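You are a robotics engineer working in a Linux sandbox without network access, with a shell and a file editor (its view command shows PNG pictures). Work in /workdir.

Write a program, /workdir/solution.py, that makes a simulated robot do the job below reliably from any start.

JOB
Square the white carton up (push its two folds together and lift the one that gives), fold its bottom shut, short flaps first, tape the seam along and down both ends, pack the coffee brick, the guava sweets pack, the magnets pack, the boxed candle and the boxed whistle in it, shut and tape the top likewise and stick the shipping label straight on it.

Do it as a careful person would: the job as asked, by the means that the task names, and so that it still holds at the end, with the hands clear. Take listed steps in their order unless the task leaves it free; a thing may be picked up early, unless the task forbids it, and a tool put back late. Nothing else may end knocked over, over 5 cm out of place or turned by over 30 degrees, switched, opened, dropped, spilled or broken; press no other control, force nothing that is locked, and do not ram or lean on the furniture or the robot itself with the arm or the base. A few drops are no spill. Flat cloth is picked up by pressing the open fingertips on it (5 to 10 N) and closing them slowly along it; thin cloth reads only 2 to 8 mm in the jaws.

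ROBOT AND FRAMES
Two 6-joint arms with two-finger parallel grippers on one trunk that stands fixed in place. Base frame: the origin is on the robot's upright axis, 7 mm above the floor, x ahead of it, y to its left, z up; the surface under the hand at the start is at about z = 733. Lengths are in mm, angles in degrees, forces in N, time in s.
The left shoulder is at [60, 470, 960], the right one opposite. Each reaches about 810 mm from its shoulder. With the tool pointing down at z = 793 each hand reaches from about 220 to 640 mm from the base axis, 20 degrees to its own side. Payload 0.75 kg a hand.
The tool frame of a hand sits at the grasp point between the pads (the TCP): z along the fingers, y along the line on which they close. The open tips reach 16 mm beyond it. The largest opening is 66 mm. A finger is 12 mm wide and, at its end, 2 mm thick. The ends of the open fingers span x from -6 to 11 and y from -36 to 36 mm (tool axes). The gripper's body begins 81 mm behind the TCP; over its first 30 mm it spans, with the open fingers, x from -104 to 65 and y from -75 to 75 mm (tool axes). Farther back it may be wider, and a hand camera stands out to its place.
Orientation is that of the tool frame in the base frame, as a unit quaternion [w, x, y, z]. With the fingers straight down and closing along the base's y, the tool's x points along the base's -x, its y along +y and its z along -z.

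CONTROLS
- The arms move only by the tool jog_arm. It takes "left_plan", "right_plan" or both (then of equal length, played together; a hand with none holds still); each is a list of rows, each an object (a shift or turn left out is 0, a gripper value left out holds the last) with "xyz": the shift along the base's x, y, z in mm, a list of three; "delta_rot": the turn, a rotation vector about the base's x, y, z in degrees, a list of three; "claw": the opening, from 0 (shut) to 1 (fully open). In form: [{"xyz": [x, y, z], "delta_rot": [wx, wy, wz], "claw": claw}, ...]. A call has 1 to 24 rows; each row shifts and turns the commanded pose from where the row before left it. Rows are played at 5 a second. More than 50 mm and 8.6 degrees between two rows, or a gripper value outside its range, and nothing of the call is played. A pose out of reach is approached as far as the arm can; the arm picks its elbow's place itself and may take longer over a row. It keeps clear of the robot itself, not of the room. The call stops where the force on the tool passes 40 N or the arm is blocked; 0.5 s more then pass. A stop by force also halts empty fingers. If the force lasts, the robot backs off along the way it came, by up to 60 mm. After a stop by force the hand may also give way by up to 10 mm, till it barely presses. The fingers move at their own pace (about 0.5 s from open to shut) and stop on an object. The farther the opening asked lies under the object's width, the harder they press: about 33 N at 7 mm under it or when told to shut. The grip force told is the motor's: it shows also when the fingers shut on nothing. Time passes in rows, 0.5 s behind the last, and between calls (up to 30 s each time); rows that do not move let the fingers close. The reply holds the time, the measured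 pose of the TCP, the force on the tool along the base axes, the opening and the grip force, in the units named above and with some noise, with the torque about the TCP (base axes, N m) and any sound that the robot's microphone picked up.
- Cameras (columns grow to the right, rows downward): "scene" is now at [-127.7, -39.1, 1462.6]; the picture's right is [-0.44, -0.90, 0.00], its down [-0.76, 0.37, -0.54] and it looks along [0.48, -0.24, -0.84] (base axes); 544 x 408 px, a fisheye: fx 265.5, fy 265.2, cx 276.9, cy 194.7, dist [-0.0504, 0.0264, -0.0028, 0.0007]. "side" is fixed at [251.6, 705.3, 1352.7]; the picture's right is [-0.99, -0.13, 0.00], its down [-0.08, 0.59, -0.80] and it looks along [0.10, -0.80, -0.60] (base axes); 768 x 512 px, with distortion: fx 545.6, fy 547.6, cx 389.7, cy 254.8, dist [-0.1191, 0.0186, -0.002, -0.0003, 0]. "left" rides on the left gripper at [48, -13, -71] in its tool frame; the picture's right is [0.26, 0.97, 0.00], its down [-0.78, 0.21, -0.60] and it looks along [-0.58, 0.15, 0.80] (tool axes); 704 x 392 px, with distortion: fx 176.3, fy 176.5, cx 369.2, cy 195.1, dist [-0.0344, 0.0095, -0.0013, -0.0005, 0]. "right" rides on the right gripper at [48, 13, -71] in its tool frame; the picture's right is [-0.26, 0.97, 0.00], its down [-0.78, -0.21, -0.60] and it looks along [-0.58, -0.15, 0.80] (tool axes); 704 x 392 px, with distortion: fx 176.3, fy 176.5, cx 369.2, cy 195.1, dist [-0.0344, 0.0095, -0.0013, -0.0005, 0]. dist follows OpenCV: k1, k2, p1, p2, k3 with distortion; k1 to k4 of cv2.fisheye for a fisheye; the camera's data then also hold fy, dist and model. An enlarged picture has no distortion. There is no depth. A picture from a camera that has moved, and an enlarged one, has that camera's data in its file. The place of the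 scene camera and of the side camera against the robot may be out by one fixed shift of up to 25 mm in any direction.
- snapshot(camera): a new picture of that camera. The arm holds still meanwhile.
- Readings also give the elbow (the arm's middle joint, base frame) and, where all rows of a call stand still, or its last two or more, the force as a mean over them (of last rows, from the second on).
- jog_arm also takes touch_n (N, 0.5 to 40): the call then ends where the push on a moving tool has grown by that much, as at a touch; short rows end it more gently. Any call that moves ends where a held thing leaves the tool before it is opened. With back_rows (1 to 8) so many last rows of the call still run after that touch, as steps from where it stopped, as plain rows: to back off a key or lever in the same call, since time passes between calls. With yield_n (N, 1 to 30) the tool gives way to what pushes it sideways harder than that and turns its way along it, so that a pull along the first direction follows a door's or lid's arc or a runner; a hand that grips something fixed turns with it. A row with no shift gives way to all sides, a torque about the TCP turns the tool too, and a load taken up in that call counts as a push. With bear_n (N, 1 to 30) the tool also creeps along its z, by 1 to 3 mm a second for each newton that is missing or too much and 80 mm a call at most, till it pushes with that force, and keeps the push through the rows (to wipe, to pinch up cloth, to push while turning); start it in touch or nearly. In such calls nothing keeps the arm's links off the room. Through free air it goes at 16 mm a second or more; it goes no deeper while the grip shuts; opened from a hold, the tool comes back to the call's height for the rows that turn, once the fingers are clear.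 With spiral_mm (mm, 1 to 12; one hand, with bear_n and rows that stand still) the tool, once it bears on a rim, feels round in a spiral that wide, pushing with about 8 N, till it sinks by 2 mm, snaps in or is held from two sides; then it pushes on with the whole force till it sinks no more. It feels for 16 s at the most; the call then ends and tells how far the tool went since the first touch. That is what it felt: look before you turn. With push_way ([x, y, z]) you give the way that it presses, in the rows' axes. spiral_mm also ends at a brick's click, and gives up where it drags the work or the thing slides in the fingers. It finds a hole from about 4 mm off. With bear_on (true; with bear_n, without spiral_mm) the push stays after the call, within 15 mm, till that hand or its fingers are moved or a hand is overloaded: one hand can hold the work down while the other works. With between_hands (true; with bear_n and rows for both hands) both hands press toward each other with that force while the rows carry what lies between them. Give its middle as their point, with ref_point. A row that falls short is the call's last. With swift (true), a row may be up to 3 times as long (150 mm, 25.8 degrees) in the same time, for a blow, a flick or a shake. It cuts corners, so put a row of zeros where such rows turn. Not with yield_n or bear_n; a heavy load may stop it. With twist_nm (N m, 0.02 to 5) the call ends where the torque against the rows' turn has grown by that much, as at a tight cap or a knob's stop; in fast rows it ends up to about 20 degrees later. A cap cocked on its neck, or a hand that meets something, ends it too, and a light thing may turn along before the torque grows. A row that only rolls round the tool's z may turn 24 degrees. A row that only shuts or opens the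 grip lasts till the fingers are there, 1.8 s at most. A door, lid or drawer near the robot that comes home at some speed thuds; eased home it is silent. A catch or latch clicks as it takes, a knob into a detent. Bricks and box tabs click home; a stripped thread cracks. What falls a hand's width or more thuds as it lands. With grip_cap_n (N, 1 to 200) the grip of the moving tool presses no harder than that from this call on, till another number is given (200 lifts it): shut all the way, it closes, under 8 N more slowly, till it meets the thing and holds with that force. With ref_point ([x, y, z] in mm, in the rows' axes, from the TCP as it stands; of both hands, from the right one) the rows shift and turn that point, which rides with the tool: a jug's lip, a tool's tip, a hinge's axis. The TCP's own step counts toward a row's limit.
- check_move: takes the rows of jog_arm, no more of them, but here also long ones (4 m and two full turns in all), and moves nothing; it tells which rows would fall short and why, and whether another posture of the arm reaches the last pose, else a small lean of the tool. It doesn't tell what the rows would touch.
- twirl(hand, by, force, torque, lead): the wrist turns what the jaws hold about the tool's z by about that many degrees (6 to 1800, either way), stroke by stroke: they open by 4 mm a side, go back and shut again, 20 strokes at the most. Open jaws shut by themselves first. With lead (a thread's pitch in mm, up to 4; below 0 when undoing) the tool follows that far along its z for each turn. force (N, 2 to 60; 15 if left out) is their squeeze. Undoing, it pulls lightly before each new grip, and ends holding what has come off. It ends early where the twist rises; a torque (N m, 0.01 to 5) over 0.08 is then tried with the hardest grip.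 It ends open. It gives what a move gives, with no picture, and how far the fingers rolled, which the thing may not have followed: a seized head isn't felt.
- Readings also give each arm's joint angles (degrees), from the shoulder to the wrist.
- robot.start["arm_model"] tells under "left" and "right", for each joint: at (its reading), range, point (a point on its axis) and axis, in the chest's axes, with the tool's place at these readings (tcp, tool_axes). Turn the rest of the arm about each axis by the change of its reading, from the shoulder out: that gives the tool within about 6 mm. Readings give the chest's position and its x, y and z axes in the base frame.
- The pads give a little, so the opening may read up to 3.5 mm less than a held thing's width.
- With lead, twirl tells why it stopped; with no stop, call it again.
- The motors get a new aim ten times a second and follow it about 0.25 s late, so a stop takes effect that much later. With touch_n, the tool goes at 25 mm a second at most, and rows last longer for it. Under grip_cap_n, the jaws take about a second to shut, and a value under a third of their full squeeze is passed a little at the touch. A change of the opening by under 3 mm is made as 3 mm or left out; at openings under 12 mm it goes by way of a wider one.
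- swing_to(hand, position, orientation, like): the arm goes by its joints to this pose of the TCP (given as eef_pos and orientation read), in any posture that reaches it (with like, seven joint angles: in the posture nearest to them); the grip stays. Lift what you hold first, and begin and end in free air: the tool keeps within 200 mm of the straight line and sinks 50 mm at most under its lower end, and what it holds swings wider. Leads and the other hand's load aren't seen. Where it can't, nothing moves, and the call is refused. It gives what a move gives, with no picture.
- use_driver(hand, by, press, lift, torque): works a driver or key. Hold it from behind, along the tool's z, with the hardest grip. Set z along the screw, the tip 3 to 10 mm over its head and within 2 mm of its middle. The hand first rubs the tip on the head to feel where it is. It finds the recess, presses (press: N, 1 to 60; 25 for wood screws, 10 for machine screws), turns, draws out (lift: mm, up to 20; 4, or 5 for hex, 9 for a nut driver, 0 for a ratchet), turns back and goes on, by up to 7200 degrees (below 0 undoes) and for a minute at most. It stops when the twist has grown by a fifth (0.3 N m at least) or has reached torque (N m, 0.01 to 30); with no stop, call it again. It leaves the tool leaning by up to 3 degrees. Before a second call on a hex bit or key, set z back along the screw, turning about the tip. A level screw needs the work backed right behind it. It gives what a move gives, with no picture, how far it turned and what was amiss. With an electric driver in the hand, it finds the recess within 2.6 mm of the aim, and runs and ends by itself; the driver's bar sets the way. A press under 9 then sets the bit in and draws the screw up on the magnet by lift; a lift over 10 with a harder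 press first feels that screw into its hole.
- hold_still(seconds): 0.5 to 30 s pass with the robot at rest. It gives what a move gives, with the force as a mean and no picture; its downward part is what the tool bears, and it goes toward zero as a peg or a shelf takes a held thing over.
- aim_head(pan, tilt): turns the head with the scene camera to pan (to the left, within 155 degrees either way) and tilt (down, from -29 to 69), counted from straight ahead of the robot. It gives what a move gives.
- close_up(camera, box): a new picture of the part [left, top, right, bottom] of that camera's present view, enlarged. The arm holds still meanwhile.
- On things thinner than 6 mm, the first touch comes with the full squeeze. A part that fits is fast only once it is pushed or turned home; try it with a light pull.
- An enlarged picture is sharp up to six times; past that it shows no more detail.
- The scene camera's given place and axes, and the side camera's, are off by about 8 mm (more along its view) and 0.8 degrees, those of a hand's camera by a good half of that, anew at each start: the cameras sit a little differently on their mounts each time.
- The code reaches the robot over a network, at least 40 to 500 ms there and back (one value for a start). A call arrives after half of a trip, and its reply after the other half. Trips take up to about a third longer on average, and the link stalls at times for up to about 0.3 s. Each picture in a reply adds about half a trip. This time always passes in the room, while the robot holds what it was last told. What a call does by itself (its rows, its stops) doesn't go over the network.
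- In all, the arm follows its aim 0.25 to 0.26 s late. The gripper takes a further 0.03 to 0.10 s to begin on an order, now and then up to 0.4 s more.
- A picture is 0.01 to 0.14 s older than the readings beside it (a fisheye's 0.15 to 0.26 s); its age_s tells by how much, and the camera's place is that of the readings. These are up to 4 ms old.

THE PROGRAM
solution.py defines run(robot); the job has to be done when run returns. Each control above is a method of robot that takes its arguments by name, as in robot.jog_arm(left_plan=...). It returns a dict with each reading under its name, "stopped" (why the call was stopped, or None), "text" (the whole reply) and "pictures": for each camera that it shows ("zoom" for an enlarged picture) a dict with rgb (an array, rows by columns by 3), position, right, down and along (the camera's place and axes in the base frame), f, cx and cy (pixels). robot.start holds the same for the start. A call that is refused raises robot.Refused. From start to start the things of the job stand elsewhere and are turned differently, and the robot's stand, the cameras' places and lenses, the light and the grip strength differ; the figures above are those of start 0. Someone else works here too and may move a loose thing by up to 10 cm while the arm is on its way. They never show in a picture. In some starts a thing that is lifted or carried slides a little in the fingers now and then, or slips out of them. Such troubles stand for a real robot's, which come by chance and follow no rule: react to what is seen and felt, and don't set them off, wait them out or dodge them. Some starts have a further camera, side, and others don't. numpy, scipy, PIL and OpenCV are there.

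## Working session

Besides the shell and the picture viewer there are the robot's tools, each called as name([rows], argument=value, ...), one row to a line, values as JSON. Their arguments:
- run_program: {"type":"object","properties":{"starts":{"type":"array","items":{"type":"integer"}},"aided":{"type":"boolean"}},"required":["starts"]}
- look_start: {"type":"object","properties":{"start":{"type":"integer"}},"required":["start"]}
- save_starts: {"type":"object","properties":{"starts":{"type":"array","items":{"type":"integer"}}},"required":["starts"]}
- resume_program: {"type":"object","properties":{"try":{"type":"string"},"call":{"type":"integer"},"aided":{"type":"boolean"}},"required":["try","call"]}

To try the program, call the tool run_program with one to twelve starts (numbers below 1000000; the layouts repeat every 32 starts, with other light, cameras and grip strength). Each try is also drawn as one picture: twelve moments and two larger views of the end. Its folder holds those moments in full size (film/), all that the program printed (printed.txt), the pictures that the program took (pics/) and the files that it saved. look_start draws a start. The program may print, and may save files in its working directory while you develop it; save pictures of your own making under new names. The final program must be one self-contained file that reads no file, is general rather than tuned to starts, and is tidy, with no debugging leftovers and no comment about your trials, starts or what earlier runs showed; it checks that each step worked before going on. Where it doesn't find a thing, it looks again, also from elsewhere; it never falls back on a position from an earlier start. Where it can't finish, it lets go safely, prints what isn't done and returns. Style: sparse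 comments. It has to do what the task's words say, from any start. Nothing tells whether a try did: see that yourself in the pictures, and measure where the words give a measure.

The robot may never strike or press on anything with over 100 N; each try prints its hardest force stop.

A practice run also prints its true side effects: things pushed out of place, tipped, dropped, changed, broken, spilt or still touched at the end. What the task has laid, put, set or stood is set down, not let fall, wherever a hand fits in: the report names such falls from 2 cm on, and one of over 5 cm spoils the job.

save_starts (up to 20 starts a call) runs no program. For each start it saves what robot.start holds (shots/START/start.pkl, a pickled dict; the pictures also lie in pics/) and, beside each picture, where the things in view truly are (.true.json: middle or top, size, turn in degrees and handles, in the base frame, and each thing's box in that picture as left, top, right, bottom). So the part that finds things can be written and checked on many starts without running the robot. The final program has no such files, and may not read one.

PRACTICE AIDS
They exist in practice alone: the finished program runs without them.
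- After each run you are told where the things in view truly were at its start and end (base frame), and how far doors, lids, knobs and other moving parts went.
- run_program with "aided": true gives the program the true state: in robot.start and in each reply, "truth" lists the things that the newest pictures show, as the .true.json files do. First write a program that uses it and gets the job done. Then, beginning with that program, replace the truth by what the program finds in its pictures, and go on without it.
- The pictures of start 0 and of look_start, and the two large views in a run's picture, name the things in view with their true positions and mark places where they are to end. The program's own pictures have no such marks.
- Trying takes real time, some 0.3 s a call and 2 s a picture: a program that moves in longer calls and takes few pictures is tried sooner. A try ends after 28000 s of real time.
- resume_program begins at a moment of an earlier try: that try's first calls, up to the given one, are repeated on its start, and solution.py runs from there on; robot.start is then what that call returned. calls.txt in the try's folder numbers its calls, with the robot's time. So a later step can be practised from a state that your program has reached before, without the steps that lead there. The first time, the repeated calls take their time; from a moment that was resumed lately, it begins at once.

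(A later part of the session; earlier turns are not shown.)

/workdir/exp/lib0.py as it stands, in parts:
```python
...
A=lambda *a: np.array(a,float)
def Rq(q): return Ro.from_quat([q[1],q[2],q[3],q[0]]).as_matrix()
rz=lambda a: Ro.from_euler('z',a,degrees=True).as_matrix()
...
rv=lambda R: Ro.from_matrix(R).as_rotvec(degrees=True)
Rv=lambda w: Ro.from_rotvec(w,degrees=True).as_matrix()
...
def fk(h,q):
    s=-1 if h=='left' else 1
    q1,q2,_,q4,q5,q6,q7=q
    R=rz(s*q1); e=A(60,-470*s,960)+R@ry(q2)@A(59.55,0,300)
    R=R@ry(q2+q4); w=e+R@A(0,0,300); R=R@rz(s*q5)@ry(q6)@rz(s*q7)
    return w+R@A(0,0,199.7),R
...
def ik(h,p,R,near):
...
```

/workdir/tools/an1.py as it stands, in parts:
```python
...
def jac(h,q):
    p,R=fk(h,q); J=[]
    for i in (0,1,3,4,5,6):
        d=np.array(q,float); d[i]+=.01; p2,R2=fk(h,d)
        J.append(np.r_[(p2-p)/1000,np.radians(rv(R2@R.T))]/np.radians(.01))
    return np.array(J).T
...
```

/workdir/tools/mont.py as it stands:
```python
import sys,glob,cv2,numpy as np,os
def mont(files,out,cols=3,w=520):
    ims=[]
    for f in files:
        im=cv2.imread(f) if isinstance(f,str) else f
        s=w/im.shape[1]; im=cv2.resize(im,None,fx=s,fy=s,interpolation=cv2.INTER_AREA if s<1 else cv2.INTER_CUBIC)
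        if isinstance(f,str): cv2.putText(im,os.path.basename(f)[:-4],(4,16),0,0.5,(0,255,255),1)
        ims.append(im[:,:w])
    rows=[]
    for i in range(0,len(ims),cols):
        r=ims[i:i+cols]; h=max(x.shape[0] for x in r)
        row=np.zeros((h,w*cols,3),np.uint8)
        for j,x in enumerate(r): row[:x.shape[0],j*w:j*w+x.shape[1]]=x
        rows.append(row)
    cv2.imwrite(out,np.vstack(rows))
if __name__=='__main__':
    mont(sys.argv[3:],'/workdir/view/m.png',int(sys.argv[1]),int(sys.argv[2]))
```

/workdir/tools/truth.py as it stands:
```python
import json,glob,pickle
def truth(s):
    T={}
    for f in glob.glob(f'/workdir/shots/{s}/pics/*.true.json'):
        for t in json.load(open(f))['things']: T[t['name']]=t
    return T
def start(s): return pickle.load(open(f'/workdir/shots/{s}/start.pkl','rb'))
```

run_program(starts=[1,3])

```text
start 1: the program ran to its end; ended at 196 s after 207 calls; force stops 0; side effects: none; picture: runs/007_start1/film.png
truly, at the start (base frame, mm): white carton middle [433.0, -7.0, 745.0], turned -100.0 degrees; coffee brick middle [365.0, 309.0, 761.0], turned -56.0 degrees; white carton inside top [389.0, 1.0, 831.0], turned -100.0 degrees; guava sweets pack middle [524.0, 325.0, 758.0], turned 149.0 degrees; magnets pack middle [521.0, 165.0, 755.0], turned 177.0 degrees; boxed candle middle [633.0, 269.0, 762.0], turned 73.0 degrees; boxed whistle middle [641.0, 83.0, 760.0], turned -138.0 degrees; shipping label middle [708.0, -240.0, 818.0], turned -105.0 degrees; white carton back bottom flap middle [311.0, -158.0, 754.0], turned to 0.0 degrees (shut 90.0, open 0.0); white carton left bottom flap middle [350.0, 43.0, 752.0], turned to 0.0 degrees (shut 90.0, open 0.0); white carton right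 bottom flap middle [309.0, -193.0, 748.0], turned to -0.0 degrees (shut 90.0, open 0.0); white carton left wall middle [438.0, 28.0, 752.0], turned to 2.0 degrees (shut 90.0, open 0.0); white carton front bottom flap middle [340.0, 9.0, 745.0], turned to 0.0 degrees (shut 90.0, open 0.0); white carton back wall middle [404.0, -174.0, 754.0], turned to 178.0 degrees (shut 90.0, open 0.0); white carton right wall middle [398.0, -209.0, 748.0], turned to 2.0 degrees (shut 90.0, open 0.0); white carton left top flap middle [527.0, 13.0, 752.0], turned to 0.0 degrees (shut 90.0, open 0.0)
truly, at the end (base frame, mm): white carton middle [433.0, -7.0, 745.0], turned -100.0 degrees; coffee brick middle [365.0, 309.0, 761.0], turned -56.0 degrees; white carton inside top [389.0, 1.0, 831.0], turned -100.0 degrees; guava sweets pack middle [524.0, 325.0, 758.0], turned 149.0 degrees; magnets pack middle [521.0, 165.0, 755.0], turned 177.0 degrees; boxed candle middle [633.0, 269.0, 762.0], turned 73.0 degrees; boxed whistle middle [641.0, 83.0, 760.0], turned -138.0 degrees; shipping label middle [708.0, -240.0, 818.0], turned -105.0 degrees; white carton back wall middle [404.0, -174.0, 754.0], turned to 178.0 degrees (shut 90.0, open 0.0); white carton back top flap middle [496.0, -190.0, 754.0], turned to 0.0 degrees (shut 90.0, open 0.0); white carton right wall middle [398.0, -209.0, 748.0], turned to 2.0 degrees (shut 90.0, open 0.0); white carton back bottom flap middle [311.0, -158.0, 754.0], turned to 0.0 degrees (shut 90.0, open 0.0); white carton left wall middle [438.0, 28.0, 752.0], turned to 2.0 degrees (shut 90.0, open 0.0); white carton left bottom flap middle [350.0, 43.0, 752.0], turned to 0.0 degrees (shut 90.0, open 0.0); white carton right top flap middle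 [487.0, -224.0, 748.0], turned to -0.0 degrees (shut 90.0, open 0.0); white carton right bottom flap middle [309.0, -193.0, 748.0], turned to -0.0 degrees (shut 90.0, open 0.0)
truly, parts that move: white carton back bottom flap turns from 90 (shut) to 0 (open) degrees: 0 at the start, 0 to 0 on the way, 0 at the end; white carton left bottom flap turns from 90 (shut) to 0 (open) degrees: 0 at the start, 0 to 0 on the way, 0 at the end; white carton right bottom flap turns from 90 (shut) to 0 (open) degrees: -0 at the start, -0 to -0 on the way, -0 at the end; white carton left wall turns from 90 (shut) to 0 (open) degrees: 2 at the start, 2 to 2 on the way, 2 at the end; white carton front bottom flap turns from 90 (shut) to 0 (open) degrees: 0 at the start, 0 to 0 on the way, 0 at the end; white carton back wall turns from 90 (shut) to 0 (open) degrees: 178 at the start, 178 to 178 on the way, 178 at the end; white carton right wall turns from 90 (shut) to 0 (open) degrees: 2 at the start, 2 to 2 on the way, 2 at the end; white carton left top flap turns from 90 (shut) to 0 (open) degrees: 0 at the start, 0 to 0 on the way, 0 at the end
right hand would fall short: row 1 (row 1: the arm is stretched; short by 272.0 mm and 0.0 degrees; no clear posture reaches the last pose from here)
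every row is in reach
142.09041333198547

start 3: the program ran to its end; ended at 203 s after 207 calls; force stops 0; side effects: none; picture: runs/007_start3/film.png
truly, at the start (base frame, mm): white carton middle [364.0, 42.0, 751.0], turned -63.0 degrees; coffee brick middle [315.0, 312.0, 768.0], turned -90.0 degrees; white carton inside top [324.0, 22.0, 838.0], turned -63.0 degrees; guava sweets pack middle [433.0, 300.0, 765.0], turned 37.0 degrees; magnets pack middle [547.0, 84.0, 762.0], turned -13.0 degrees; boxed candle middle [627.0, 319.0, 769.0], turned -36.0 degrees; boxed whistle middle [657.0, 166.0, 767.0], turned 179.0 degrees; shipping label middle [671.0, -209.0, 825.0], turned -81.0 degrees; white carton back bottom flap middle [356.0, -152.0, 761.0], turned to 0.0 degrees (shut 90.0, open 0.0); white carton front bottom flap middle [280.0, 0.0, 751.0], turned to 0.0 degrees (shut 90.0, open 0.0); white carton left bottom flap middle [268.0, 33.0, 758.0], turned to 0.0 degrees (shut 90.0, open 0.0); white carton right bottom flap middle [376.0, -182.0, 754.0], turned to -0.0 degrees (shut 90.0, open 0.0); white carton back wall middle [440.0, -110.0, 761.0], turned to 178.0 degrees (shut 90.0, open 0.0); white carton left top flap middle [428.0, 114.0, 758.0], turned to 0.0 degrees (shut 90.0, open 0.0); white carton left wall middle [348.0, 73.0, 758.0], turned to 2.0 degrees (shut 90.0, open 0.0); white carton right wall middle [456.0, -141.0, 754.0], turned to 2.0 degrees (shut 90.0, open 0.0)
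truly, at the end (base frame, mm): white carton middle [364.0, 42.0, 751.0], turned -63.0 degrees; coffee brick middle [315.0, 312.0, 768.0], turned -90.0 degrees; white carton inside top [324.0, 22.0, 838.0], turned -63.0 degrees; guava sweets pack middle [433.0, 300.0, 765.0], turned 37.0 degrees; magnets pack middle [547.0, 84.0, 762.0], turned -13.0 degrees; boxed candle middle [627.0, 319.0, 769.0], turned -36.0 degrees; boxed whistle middle [657.0, 166.0, 767.0], turned 179.0 degrees; shipping label middle [671.0, -209.0, 825.0], turned -81.0 degrees; white carton left top flap middle [428.0, 114.0, 758.0], turned to 0.0 degrees (shut 90.0, open 0.0); white carton back wall middle [440.0, -110.0, 761.0], turned to 178.0 degrees (shut 90.0, open 0.0); white carton back bottom flap middle [356.0, -152.0, 761.0], turned to 0.0 degrees (shut 90.0, open 0.0); white carton right wall middle [456.0, -141.0, 754.0], turned to 2.0 degrees (shut 90.0, open 0.0); white carton front top flap middle [447.0, 84.0, 751.0], turned to 0.0 degrees (shut 90.0, open 0.0); white carton left wall middle [348.0, 73.0, 758.0], turned to 2.0 degrees (shut 90.0, open 0.0); white carton right bottom flap middle [376.0, -182.0, 754.0], turned to -0.0 degrees (shut 90.0, open 0.0); white carton back top flap middle [524.0, -67.0, 761.0], turned to 0.0 degrees (shut 90.0, open 0.0)
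truly, parts that move: white carton back bottom flap turns from 90 (shut) to 0 (open) degrees: 0 at the start, 0 to 0 on the way, 0 at the end; white carton front bottom flap turns from 90 (shut) to 0 (open) degrees: 0 at the start, 0 to 0 on the way, 0 at the end; white carton left bottom flap turns from 90 (shut) to 0 (open) degrees: 0 at the start, 0 to 0 on the way, 0 at the end; white carton right bottom flap turns from 90 (shut) to 0 (open) degrees: -0 at the start, -0 to -0 on the way, -0 at the end; white carton back wall turns from 90 (shut) to 0 (open) degrees: 178 at the start, 178 to 178 on the way, 178 at the end; white carton left top flap turns from 90 (shut) to 0 (open) degrees: 0 at the start, 0 to 0 on the way, 0 at the end; white carton left wall turns from 90 (shut) to 0 (open) degrees: 2 at the start, 2 to 2 on the way, 2 at the end; white carton right wall turns from 90 (shut) to 0 (open) degrees: 2 at the start, 2 to 2 on the way, 2 at the end
right hand would fall short: row 1 (row 1: the arm is stretched; short by 270.0 mm and 0.0 degrees; no clear posture reaches the last pose from here)
every row is in reach
146.61956453323364
```

```bash
cd /workdir; cat > tools/an2.py <<'E'
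exec(open('/workdir/tools/an1.py').read().split('for s in (1,3')[0])
np.set_printoptions(precision=2)
for s in (1,):
  L=pickle.load(open(f'/workdir/runs/007_start{s}/log.pkl','rb'))
  for h in ('right',):
    for i,d in enumerate(L[:126]):
            if d['tag'].endswith('4') and i%2 and i>20: continue
            q=np.array(d[h+'_joint angles']); q=ik(h,d[h+'_eef_pos'],Rq(d[h+'_orientation']),q); qc=ik(h,d['P'][h],d['R'][h],q)
            J=jac(h,q)
            print(d['tag'],(np.array(d[h+'_eef_pos'])-d['P'][h]).round(1),(q-qc)[[0,1,3,5]],d[h+'_force'])
E
python3 tools/an2.py
```

```text
start [0. 0. 0.] [0. 0. 0. 0.] [0.2, 0.1, 0.4]
hold [0.2 0.3 0. ] [-0.03  0.   -0.01 -0.1 ] [1.4, 3.6, 2.5]
hold [0.2 0.3 0. ] [-0.03  0.   -0.01 -0.1 ] [2.6, 4.8, 3.3]
hold [0.2 0.3 0. ] [-0.03  0.   -0.01 -0.1 ] [2.5, 4.1, 2.7]
go left [0.2 0.2 0. ] [-0.04 -0.02  0.02 -0.11] [2.4, 3.7, 4.4]
go right [-4.  -1.8  7.2] [ 0.12 -1.46  0.96  0.01] [-1.1, -0.8, 1.7]
z+4 [-3.6 -2.7  3.2] [ 0.01 -1.27  1.43 -0.49] [-5.6, -6.1, -1.7]
z+4 [-3.3 -2.2  1.9] [ 0.03 -1.11  1.43 -0.64] [-4.7, -4.9, -2.0]
z+4 [-3.1 -2.3  1.7] [ 0.   -0.97  1.24 -0.43] [-5.7, -5.7, -1.6]
z+4 [-2.6 -1.9  1.4] [-0.01 -0.83  1.07 -0.4 ] [-5.4, -6.3, -1.3]
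z+4 [-2.8 -2.6 -1.5] [-0.02 -0.71  1.44 -0.64] [-5.5, -5.2, -2.2]
z+4 [-2.9 -2.9 -2.4] [-0.07 -0.58  1.39 -0.49] [-4.6, -5.0, -3.2]
z+4 [-2.5 -2.6 -3.1] [-0.08 -0.47  1.35 -0.56] [-4.4, -4.1, -2.3]
z+4 [-2.3 -2.4 -2.3] [-0.08 -0.44  1.14 -0.38] [-4.5, -3.7, -2.9]
z-4 [-1.7 -1.8  1.9] [-0.08 -0.58  0.56  0.01] [-0.9, -0.4, 0.4]
z-4 [-1.  -1.1  3.8] [-0.08 -0.65  0.32  0.01] [1.1, 1.9, 2.2]
z-4 [-0.5 -0.6  5.5] [-0.04 -0.73  0.11  0.05] [0.7, 0.3, 2.9]
z-4 [-1.  -0.8  5.8] [-0.02 -0.85  0.25  0.03] [1.6, 0.3, 2.4]
z-4 [-1.2 -1.1  6.3] [-0.03 -0.95  0.31  0.07] [1.3, 1.0, 1.9]
z-4 [-0.7 -0.6  6.3] [-0.03 -0.81  0.09  0.15] [0.4, 0.8, 3.3]
z-4 [-1.7 -1.3  5.5] [ 0.   -1.04  0.62 -0.15] [0.4, 0.9, 2.9]
z-4 [-1.6 -1.3  7.1] [-0.01 -1.22  0.6  -0.11] [0.3, 1.2, 2.1]
z-4 [-1.5 -0.9  7.1] [ 0.02 -1.16  0.51 -0.08] [0.2, 1.0, 2.0]
z-4 [-1.5 -0.8  7.3] [ 0.03 -1.18  0.5  -0.05] [0.3, 0.7, 2.9]
z-4 [-1.3 -1.2  7.1] [-0.03 -1.22  0.61 -0.12] [0.7, 0.8, 1.7]
z+4 [-2.  -1.7  2.7] [-0.01 -1.05  1.19 -0.72] [-2.0, -2.0, 0.4]
z+4 [-3.5 -3.6 -3.2] [-0.08 -0.61  1.64 -0.7 ] [-4.1, -4.3, -2.4]
z+4 [-3.4 -3.7 -6.2] [-0.09 -0.27  1.66 -0.74] [-3.0, -3.7, -1.2]
z+4 [-2.9 -3.3 -7.9] [-0.1   0.02  1.52 -0.72] [-2.8, -2.4, -1.8]
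z+40 [ -1.1  -2.1 -16.4] [-0.12  1.22  1.19 -0.55] [0.3, 0.6, -2.9]
z-40 [-0.2 -0.7 -0.3] [-0.08  0.17 -0.22  0.45] [3.7, 3.2, 1.5]
z-40 [-0.5  0.   9. ] [ 0.01 -0.96 -0.18  0.58] [0.0, 1.3, 3.2]
z+40 [ -2.4  -2.8 -14.3] [-0.1   1.    1.17 -0.55] [-1.7, -1.2, -3.8]
z+40 [ -1.2  -2.1 -18.6] [-0.14  1.44  1.27 -0.6 ] [1.1, 0.7, -4.1]
z-40 [-0.7 -1.3 -4.7] [-0.12  0.36  0.33 -0.04] [3.7, 4.6, 1.5]
z-40 [-0.9 -0.3  7. ] [ 0.02 -1.06  0.37 -0.04] [0.6, 1.2, 2.7]
z+40 [ -2.6  -2.9 -14. ] [-0.06  0.88  1.3  -0.64] [-1.8, -1.9, -2.9]
r+4 [-2.  -2.5 -6.5] [-0.08  0.11  1.09 -0.47] [-3.1, -3.4, -2.5]
r+4 [-2.  -2.4  2.6] [-0.1  -0.99  1.14 -0.47] [-5.1, -5.8, -0.6]
r+4 [-2.3 -2.6  2.3] [-0.09 -1.11  1.41 -0.63] [-6.1, -5.2, -2.0]
r+4 [-2.7 -2.8  2.1] [-0.07 -1.22  1.66 -0.77] [-7.0, -5.6, -1.9]
r-4 [-0.6 -0.7 -0.3] [-0.07 -0.08  0.19  0.05] [1.3, 3.3, 2.6]
r-4 [ -1.5  -1.7 -15.3] [-0.08  1.38  0.64 -0.23] [7.2, 8.3, 0.4]
r-4 [ -1.8  -1.9 -14.8] [-0.07  1.32  0.67 -0.21] [7.5, 7.8, 0.0]
r-4 [ -1.6  -1.7 -13.9] [-0.08  1.35  0.49 -0.06] [6.7, 6.6, 0.7]
r-4 [ -1.4  -1.5 -13.8] [-0.08  1.44  0.37 -0.02] [6.9, 6.9, 0.4]
r-4 [ -1.3  -1.6 -13. ] [-0.09  1.4   0.3   0.07] [5.8, 6.3, 0.4]
r-4 [ -1.4  -1.9 -12.7] [-0.11  1.36  0.35  0.07] [6.6, 6.8, -0.7]
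r-4 [ -1.2  -1.8 -11. ] [-0.13  1.21  0.29  0.12] [6.0, 6.0, 0.3]
r+4 [-3.3 -3.6 -8.7] [-0.14  0.41  1.09 -0.12] [-2.5, -0.9, -2.4]
r+4 [-2.6 -3.   3.4] [-0.11 -1.13  1.1  -0.3 ] [-5.2, -5.1, -1.1]
r+4 [-2.8 -3.1  3.4] [-0.1  -1.2   1.24 -0.36] [-6.4, -5.0, -2.3]
r+4 [-2.8 -3.2  2.9] [-0.1  -1.2   1.36 -0.49] [-5.2, -5.2, -1.1]
r+40 [-3.9 -3.8  2. ] [-0.05 -1.53  2.26 -0.9 ] [-6.4, -5.7, -1.6]
r-40 [  0.5   0.1 -14.3] [-0.07  1.9  -0.32  0.12] [6.1, 6.8, 1.3]
r-40 [ -0.2  -0.7 -10.5] [-0.16  1.42 -0.09  0.2 ] [6.0, 6.3, -0.2]
r+40 [-3.5 -3.9  1.9] [-0.1  -1.38  1.86 -0.81] [-6.0, -4.9, -1.3]
r+40 [-3.  -3.2  1.6] [-0.08 -1.26  1.87 -0.78] [-6.9, -6.7, -2.1]
r-40 [ -1.4  -1.6 -13.1] [-0.08  1.26  0.5  -0.14] [6.3, 7.8, 0.5]
r-40 [-1.1 -1.4 -9.6] [-0.06  1.17  0.13  0.24] [5.2, 5.5, -0.2]
r+40 [-3.3 -3.6  1.6] [-0.09 -1.29  1.79 -0.82] [-5.6, -6.1, -1.5]
t+4 [-3.4 -1.8  1.9] [ 0.07 -1.06  1.35 -0.61] [-5.8, -5.5, -1.5]
t+4 [-3.2 -2.4  1.8] [-0.02 -1.11  1.46 -0.66] [-5.1, -4.9, -1.2]
t+4 [-3.2 -2.3  2.2] [-0.01 -1.12  1.39 -0.59] [-6.8, -5.6, -2.1]
t+4 [-3.4 -1.9  2.3] [ 0.03 -1.1   1.33 -0.55] [-4.7, -4.1, -0.6]
t-4 [-1.3 -4.7  2.1] [-0.39 -1.15  1.45 -0.62] [-5.0, -4.2, -0.6]
t-4 [-0.7 -4.2  2.3] [-0.41 -0.94  1.09 -0.37] [-3.5, -4.2, -0.7]
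t-4 [-0.6 -3.7  2.4] [-0.38 -0.87  0.95 -0.31] [-1.1, -1.2, 0.4]
t-4 [-0.6 -3.6  2.5] [-0.36 -0.87  0.93 -0.3 ] [-3.6, -4.3, -0.2]
t-4 [-0.3 -3.7  2.6] [-0.43 -0.92  0.98 -0.39] [-0.9, -2.9, 0.6]
t-4 [-0.7 -3.4  2.8] [-0.35 -0.95  1.   -0.38] [-2.8, -3.3, -0.2]
t-4 [-1.2 -3.1  2.7] [-0.28 -0.98  1.07 -0.42] [-4.3, -5.5, -0.5]
t-4 [-1.2 -3.8  2.4] [-0.29 -1.02  1.2  -0.43] [-4.9, -5.5, -0.8]
t+4 [-2.9 -1.3  2.8] [ 0.06 -0.89  0.9  -0.27] [-2.4, -2.8, -1.8]
t+4 [-2.7 -0.7  2.7] [ 0.08 -0.77  0.72 -0.21] [-1.8, -0.9, -0.7]
t+4 [-3.4  0.   2.3] [ 0.23 -0.69  0.67 -0.15] [1.3, 1.4, 2.5]
t+4 [-2.9 -0.1  2.3] [ 0.17 -0.64  0.59 -0.12] [0.0, 1.3, 1.1]
t+40 [-3.3 -1.8  1.8] [ 0.02 -0.94  1.17 -0.39] [-6.0, -4.0, -0.1]
t-40 [ 0.8 -3.7  2.3] [-0.45 -0.62  0.57 -0.1 ] [-0.5, -0.4, 2.1]
t-40 [-0.3 -4.2  2.4] [-0.42 -1.04  1.23 -0.54] [-3.9, -4.9, -0.5]
t+40 [-1.7 -0.8  2.2] [-0.03 -0.62  0.58 -0.21] [-0.9, 0.6, 1.3]
t+40 [-3.5 -1.   1.4] [ 0.07 -0.9   1.19 -0.52] [-6.4, -5.3, -1.5]
t-40 [-0.1 -2.4  1.8] [-0.3  -0.61  0.64 -0.27] [-0.7, -0.1, 1.3]
t-40 [-1.2 -3.6  2.3] [-0.29 -1.07  1.29 -0.57] [-5.0, -5.9, -1.0]
t+40 [-2.8  0.6  2. ] [ 0.19 -0.57  0.54 -0.21] [-1.9, -0.8, 0.6]
```

```bash
cd /workdir; cat > tools/an3.py <<'E'
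exec(open('/workdir/tools/an1.py').read().split('for s in (1,3')[0])
np.set_printoptions(precision=2)
from scipy.optimize import least_squares
img=np.full((900,1500,3),255,np.uint8)
for s in (1,3):
  L=pickle.load(open(f'/workdir/runs/007_start{s}/log.pkl','rb'))
  for h in ('right','left'):
    Q=[];QC=[];T=[];prev=None
    for d in L[5:]:
        q=np.array(d[h+'_joint angles']); q=ik(h,d[h+'_eef_pos'],Rq(d[h+'_orientation']),q)
        if prev is None: prev=d['P'][h]
        QC.append([ik(h,prev+(d['P'][h]-prev)*t,d['R'][h],q) for t in np.linspace(0,1,8)]); prev=d['P'][h]; Q.append(q)
        p,R=fk(h,q); F=np.array(d[h+'_force'])
        T.append(jac(h,q).T@np.r_[F,np.cross(-R[:,2]*.1997,F)])
    Q=np.array(Q);QC=np.array(QC);T=np.array(T)
    for n,(j,jj) in enumerate(((0,0),(1,1),(3,2),(5,4))):
        def sim(x):
            q=Q[0,j];o=[]
            for k in range(len(Q)):
                for c in QC[k]:
                    cc=c[j]+x[1]+x[2]*np.sin(np.radians(c[1]))+x[3]*np.cos(np.radians(c[1]+c[3])); q=np.clip(q,cc-x[0],cc+x[0])
                o.append(q-Q[k,j]); q=Q[k,j]
            return np.array(o)
        r=least_squares(sim,[.3,0,0,0]); e=Q[:,j]-QC[:,-1,j]
        k=np.polyfit(e,T[:,jj],1)
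        print(s,h,j,r.x,'res %.2f'%r.fun.std(),'raw %.2f'%e.std(),'Nm/deg',k,'tres %.2f'%np.std(T[:,jj]-np.polyval(k,e)))
        if s==1 and n<3:
            ox,oy=250+500*n,225+450*(h=='left')
            cv2.line(img,(ox-240,oy),(ox+240,oy),(0,0,0));cv2.line(img,(ox,oy-200),(ox,oy+200),(0,0,0))
            for a,b in zip(e,T[:,jj]): cv2.circle(img,(int(ox+a*100),int(oy-b*80)),2,(255,0,0),-1)
cv2.imwrite('view/m.png',img)
E
python3 tools/an3.py
```

```text
1 right 0 [ 0.19 -0.2   0.1  -0.07] res 0.08 raw 0.17 Nm/deg [0.45 0.08] tres 0.23
1 right 1 [1.28 0.08 0.42 0.78] res 0.13 raw 1.01 Nm/deg [0.95 0.2 ] tres 0.34
1 right 3 [ 0.53 -0.25  2.06 -1.24] res 0.19 raw 0.60 Nm/deg [ 1.   -0.67] tres 0.47
1 right 5 [ 0.31  0.29 -1.17  0.33] res 0.14 raw 0.36 Nm/deg [0. 0.] tres 0.00
1 left 0 [ 0.22  0.05 -0.12  0.02] res 0.07 raw 0.18 Nm/deg [ 0.48 -0.01] tres 0.23
1 left 1 [1.19 0.36 0.01 0.72] res 0.15 raw 0.95 Nm/deg [0.84 0.08] tres 0.33
1 left 3 [ 0.57 -0.38  2.42 -0.75] res 0.24 raw 0.65 Nm/deg [ 0.85 -0.54] tres 0.47
1 left 5 [ 0.34  0.13 -1.53 -0.12] res 0.16 raw 0.44 Nm/deg [0. 0.] tres 0.00
3 right 0 [ 0.22 -0.3   0.15 -0.01] res 0.09 raw 0.19 Nm/deg [0.6  0.16] tres 0.24
3 right 1 [ 1.29 -0.43  0.36  0.38] res 0.13 raw 0.96 Nm/deg [0.91 0.62] tres 0.34
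3 right 3 [ 0.52  0.18  2.9  -0.57] res 0.20 raw 0.61 Nm/deg [ 0.96 -1.24] tres 0.55
3 right 5 [ 0.25 -0.16 -1.74  0.04] res 0.11 raw 0.35 Nm/deg [0. 0.] tres 0.00
3 left 0 [ 0.18  0.25 -0.24 -0.06] res 0.07 raw 0.16 Nm/deg [ 0.43 -0.09] tres 0.24
3 left 1 [1.14 0.28 0.58 0.28] res 0.12 raw 0.86 Nm/deg [ 0.94 -0.14] tres 0.31
3 left 3 [ 0.56  0.15  1.42 -0.29] res 0.21 raw 0.57 Nm/deg [ 1.16 -0.74] tres 0.44
3 left 5 [ 0.3  -0.3  -0.31 -0.06] res 0.18 raw 0.32 Nm/deg [0. 0.] tres 0.00
```

View /workdir/view/m.png

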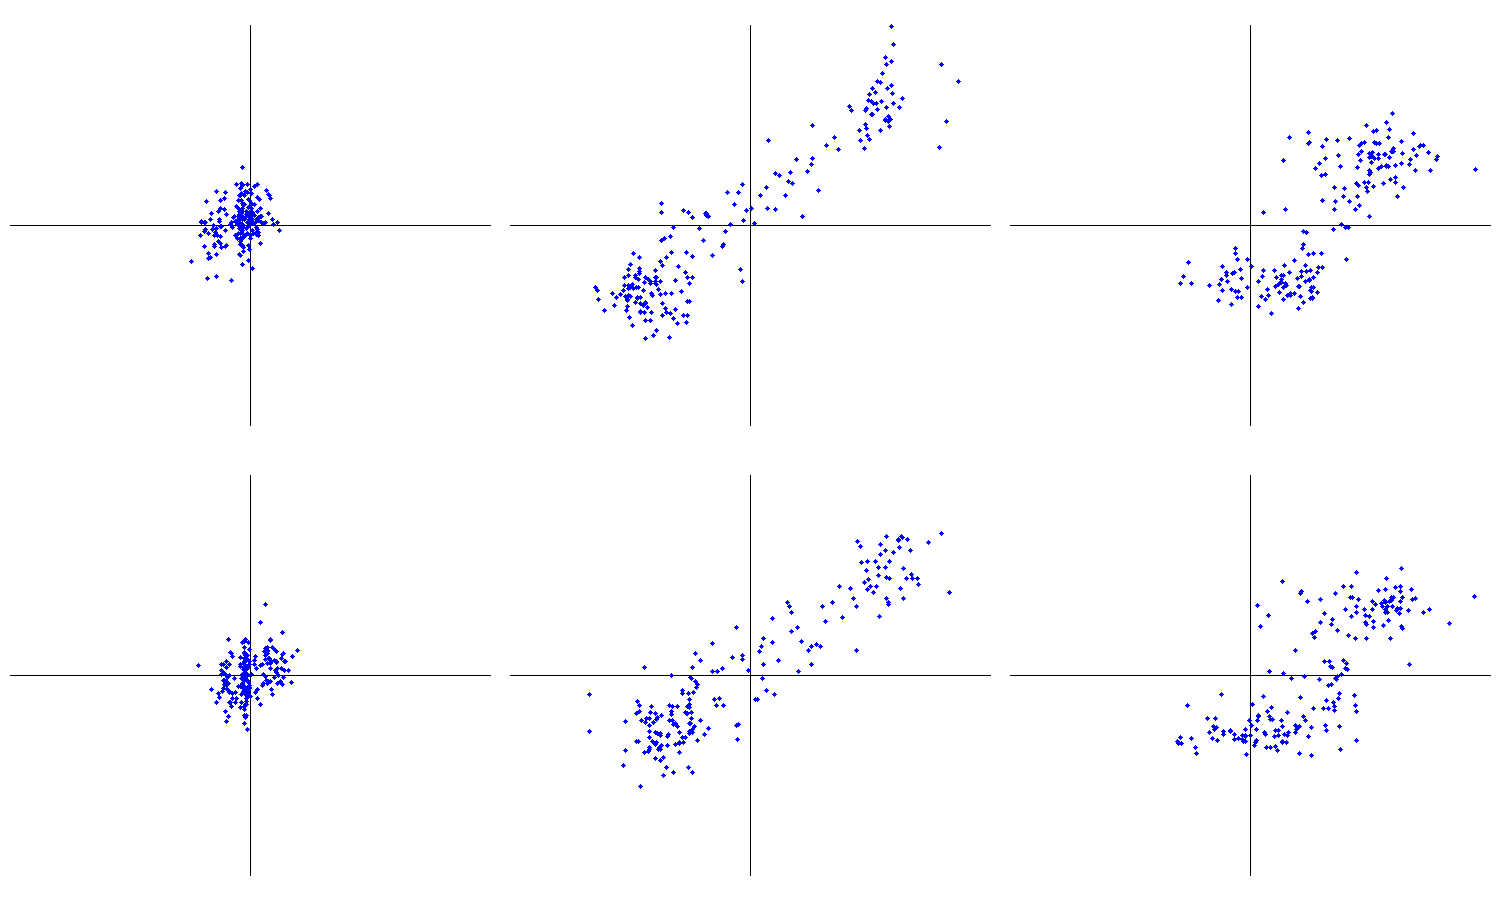

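```bash
cd /workdir; cat > tools/an3.py <<'E'
exec(open('/workdir/tools/an1.py').read().split('for s in (1,3')[0])
np.set_printoptions(precision=2)
from scipy.optimize import least_squares
for run,s in (('007',1),('007',3),('006',1),('006',3),('006',25)):
  L=pickle.load(open(f'/workdir/runs/{run}_start{s}/log.pkl','rb'))
  for h in ('right','left'):
    Q=[];QC=[];JI=[];JJ=[];prev=None
    for d in (L[5:] if run=='007' else [d for d in L if d['tag']=='go '+h][1:]):
        q0=np.array(d[h+'_joint angles']); q=ik(h,d[h+'_eef_pos'],Rq(d[h+'_orientation']),q0)
        if prev is None: prev=d['P'][h],d['R'][h]
        c=[ik(h,prev[0]+(d['P'][h]-prev[0])*t,Rv(t*rv(d['R'][h]@prev[1].T))@prev[1],q0*t+(1-t)*(Q[-1] if Q else q0)) for t in np.linspace(0,1,12)]
        QC.append(c); prev=d['P'][h],d['R'][h]; Q.append(q)
        JI.append([np.linalg.inv(jac(h,x)) for x in c]); JJ.append(jac(h,q))
    Q=np.array(Q)[:,I];QC=np.array(QC)[:,:,I];JI=np.array(JI);JJ=np.array(JJ)
    def sim(x):
        C=QC+np.degrees(JI@np.r_[x[6:9]/1000,np.radians(x[9:12])])
        q=np.r_[Q[:1],Q[:-1]]
        for k in range(12): q=np.clip(q,C[:,k]-x[:6],C[:,k]+x[:6])
        e=np.einsum('nij,nj->ni',JJ,np.radians(q-Q))
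        return (e*A(1000,1000,1000,57*3,57*3,57*3))[1:]
    r=least_squares(lambda x:sim(x).ravel(),[.2,1,.5,.2,.2,.2]+[0]*6,loss='soft_l1')
    print(run,s,h,r.x[:6],r.x[6:],'res',sim(r.x).std(0))
E
python3 tools/an3.py
```

```text
007 1 right [0.2  1.13 0.51 0.07 0.29 0.19] [-1.58 -2.2  -4.36 -0.3   0.57 -0.2 ] res [0.99 0.83 1.78 0.43 0.4  0.16]
007 1 left [0.2  1.07 0.5  0.03 0.28 0.18] [-1.    1.22 -5.16  0.31  0.27  0.06] res [0.82 0.96 1.83 0.42 0.46 0.19]
007 3 right [ 0.21  1.13  0.52 -0.19  0.27  0.19] [-1.99 -2.5  -3.69  0.19  0.37 -0.01] res [0.9  0.85 1.74 0.46 0.42 0.13]
007 3 left [0.18 1.05 0.51 0.18 0.23 0.23] [-1.4   1.28 -7.22  0.8   0.28  0.09] res [0.86 0.88 1.68 0.47 0.49 0.23]
006 1 right [0.16 0.87 0.36 0.13 0.28 0.13] [ -0.78  -1.36 -12.61  -1.17   1.11   0.09] res [1.04 1.26 3.49 1.3  0.88 0.39]
006 1 left [0.21 0.83 0.51 0.17 0.19 0.2 ] [ -0.59   2.32 -10.58   0.94   1.2    0.06] res [1.66 0.73 3.27 1.32 0.88 0.5 ]
006 3 right [0.2  0.77 0.36 0.19 0.24 0.13] [ -0.71  -1.3  -13.31  -1.18   1.04   0.12] res [0.99 1.46 3.89 1.28 0.97 0.45]
006 3 left [0.13 0.78 0.46 0.2  0.17 0.23] [  0.2    2.2  -11.07   0.91   1.2    0.03] res [1.77 0.72 3.31 1.09 0.9  0.48]
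006 25 right [0.18 0.82 0.37 0.16 0.33 0.11] [ -0.89  -1.   -12.83  -1.16   1.04   0.08] res [0.75 1.22 3.84 1.3  0.92 0.56]
006 25 left [0.17 0.79 0.44 0.15 0.26 0.25] [ -0.53   2.37 -10.51   0.9    1.17   0.07] res [1.81 0.68 3.32 1.17 0.9  0.45]
```

```bash
cd /workdir; cat > tools/an4.py <<'E'
exec(open('/workdir/exp/lib0.py').read())
import sys; sys.path.insert(0,'/workdir/tools')
from truth import *
from mont import mont
def pics(run):
    out=[]
    for d in pickle.load(open(f'/workdir/runs/{run}/log.pkl','rb'))[1:]:
        for c,p in d['pictures'].items():
            p=dict(p); p['rgb']=cv2.imdecode(p['rgb'],1); p['cam']=c if c!='zoom' else d['tag']; p['state']=d['state']; p['truth']=d.get('truth'); out.append(p)
    return out
def project(p,X):
    c=(X-p['position'])@np.stack([p['right'],p['down'],p['along']],1)
    z=np.maximum(c[...,2],1e-3); x=c[...,0]/z; y=c[...,1]/z; r2=x*x+y*y
    k=p.get('dist')
    if k is not None and p['model']=='fisheye':
        r=np.sqrt(r2)+1e-12; t=np.arctan(r); t2=t*t; s=t*(1+t2*(k[0]+t2*(k[1]+t2*(k[2]+t2*k[3]))))/r; x,y=x*s,y*s
    elif k is not None:
        r2=np.minimum(r2,9); s=1+r2*(k[0]+r2*(k[1]+r2*k[4]))
        x,y=x*s+2*k[2]*x*y+k[3]*(r2+2*x*x),y*s+k[2]*(r2+2*y*y)+2*k[3]*x*y
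    return np.stack([p['cx']+p['f']*x,p['cy']+p.get('fy',p['f'])*y],-1)
def ortho(p,z,x0=150,x1=750,y0=-600,y1=600,res=1.):
    X,Y=np.meshgrid(np.arange(x1,x0,-res),np.arange(y1,y0,-res),indexing='ij')
    uv=project(p,np.stack([X,Y,X*0+z],-1)).astype(np.float32)
    return cv2.remap(p['rgb'],uv[...,0],uv[...,1],cv2.INTER_CUBIC)
if __name__=='__main__':
    P=pics('006_start1'); T=truth(1); zt=T['coffee brick']['foot_top_z'][0]
    c=T['white carton']; R=rz(c['yaw'])
    C=np.array([[-124,-136,0],[294,-136,0],[294,136,0],[-124,136,0]])@R.T+c['centre']
    ims=[]
    for p in [P[i] for i in (0,2,4,5,6,7,8,26,27,28,29,30)]:
        o=ortho(p,zt+10)[...,::-1].copy()
        cv2.polylines(o,[np.int32(np.c_[600-C[:,1],750-C[:,0]])],True,(0,255,0),2); ims.append(o)
    mont(ims,'view/m.png',3,600)
E
python3 tools/an4.py
```

```text
(no output)
```

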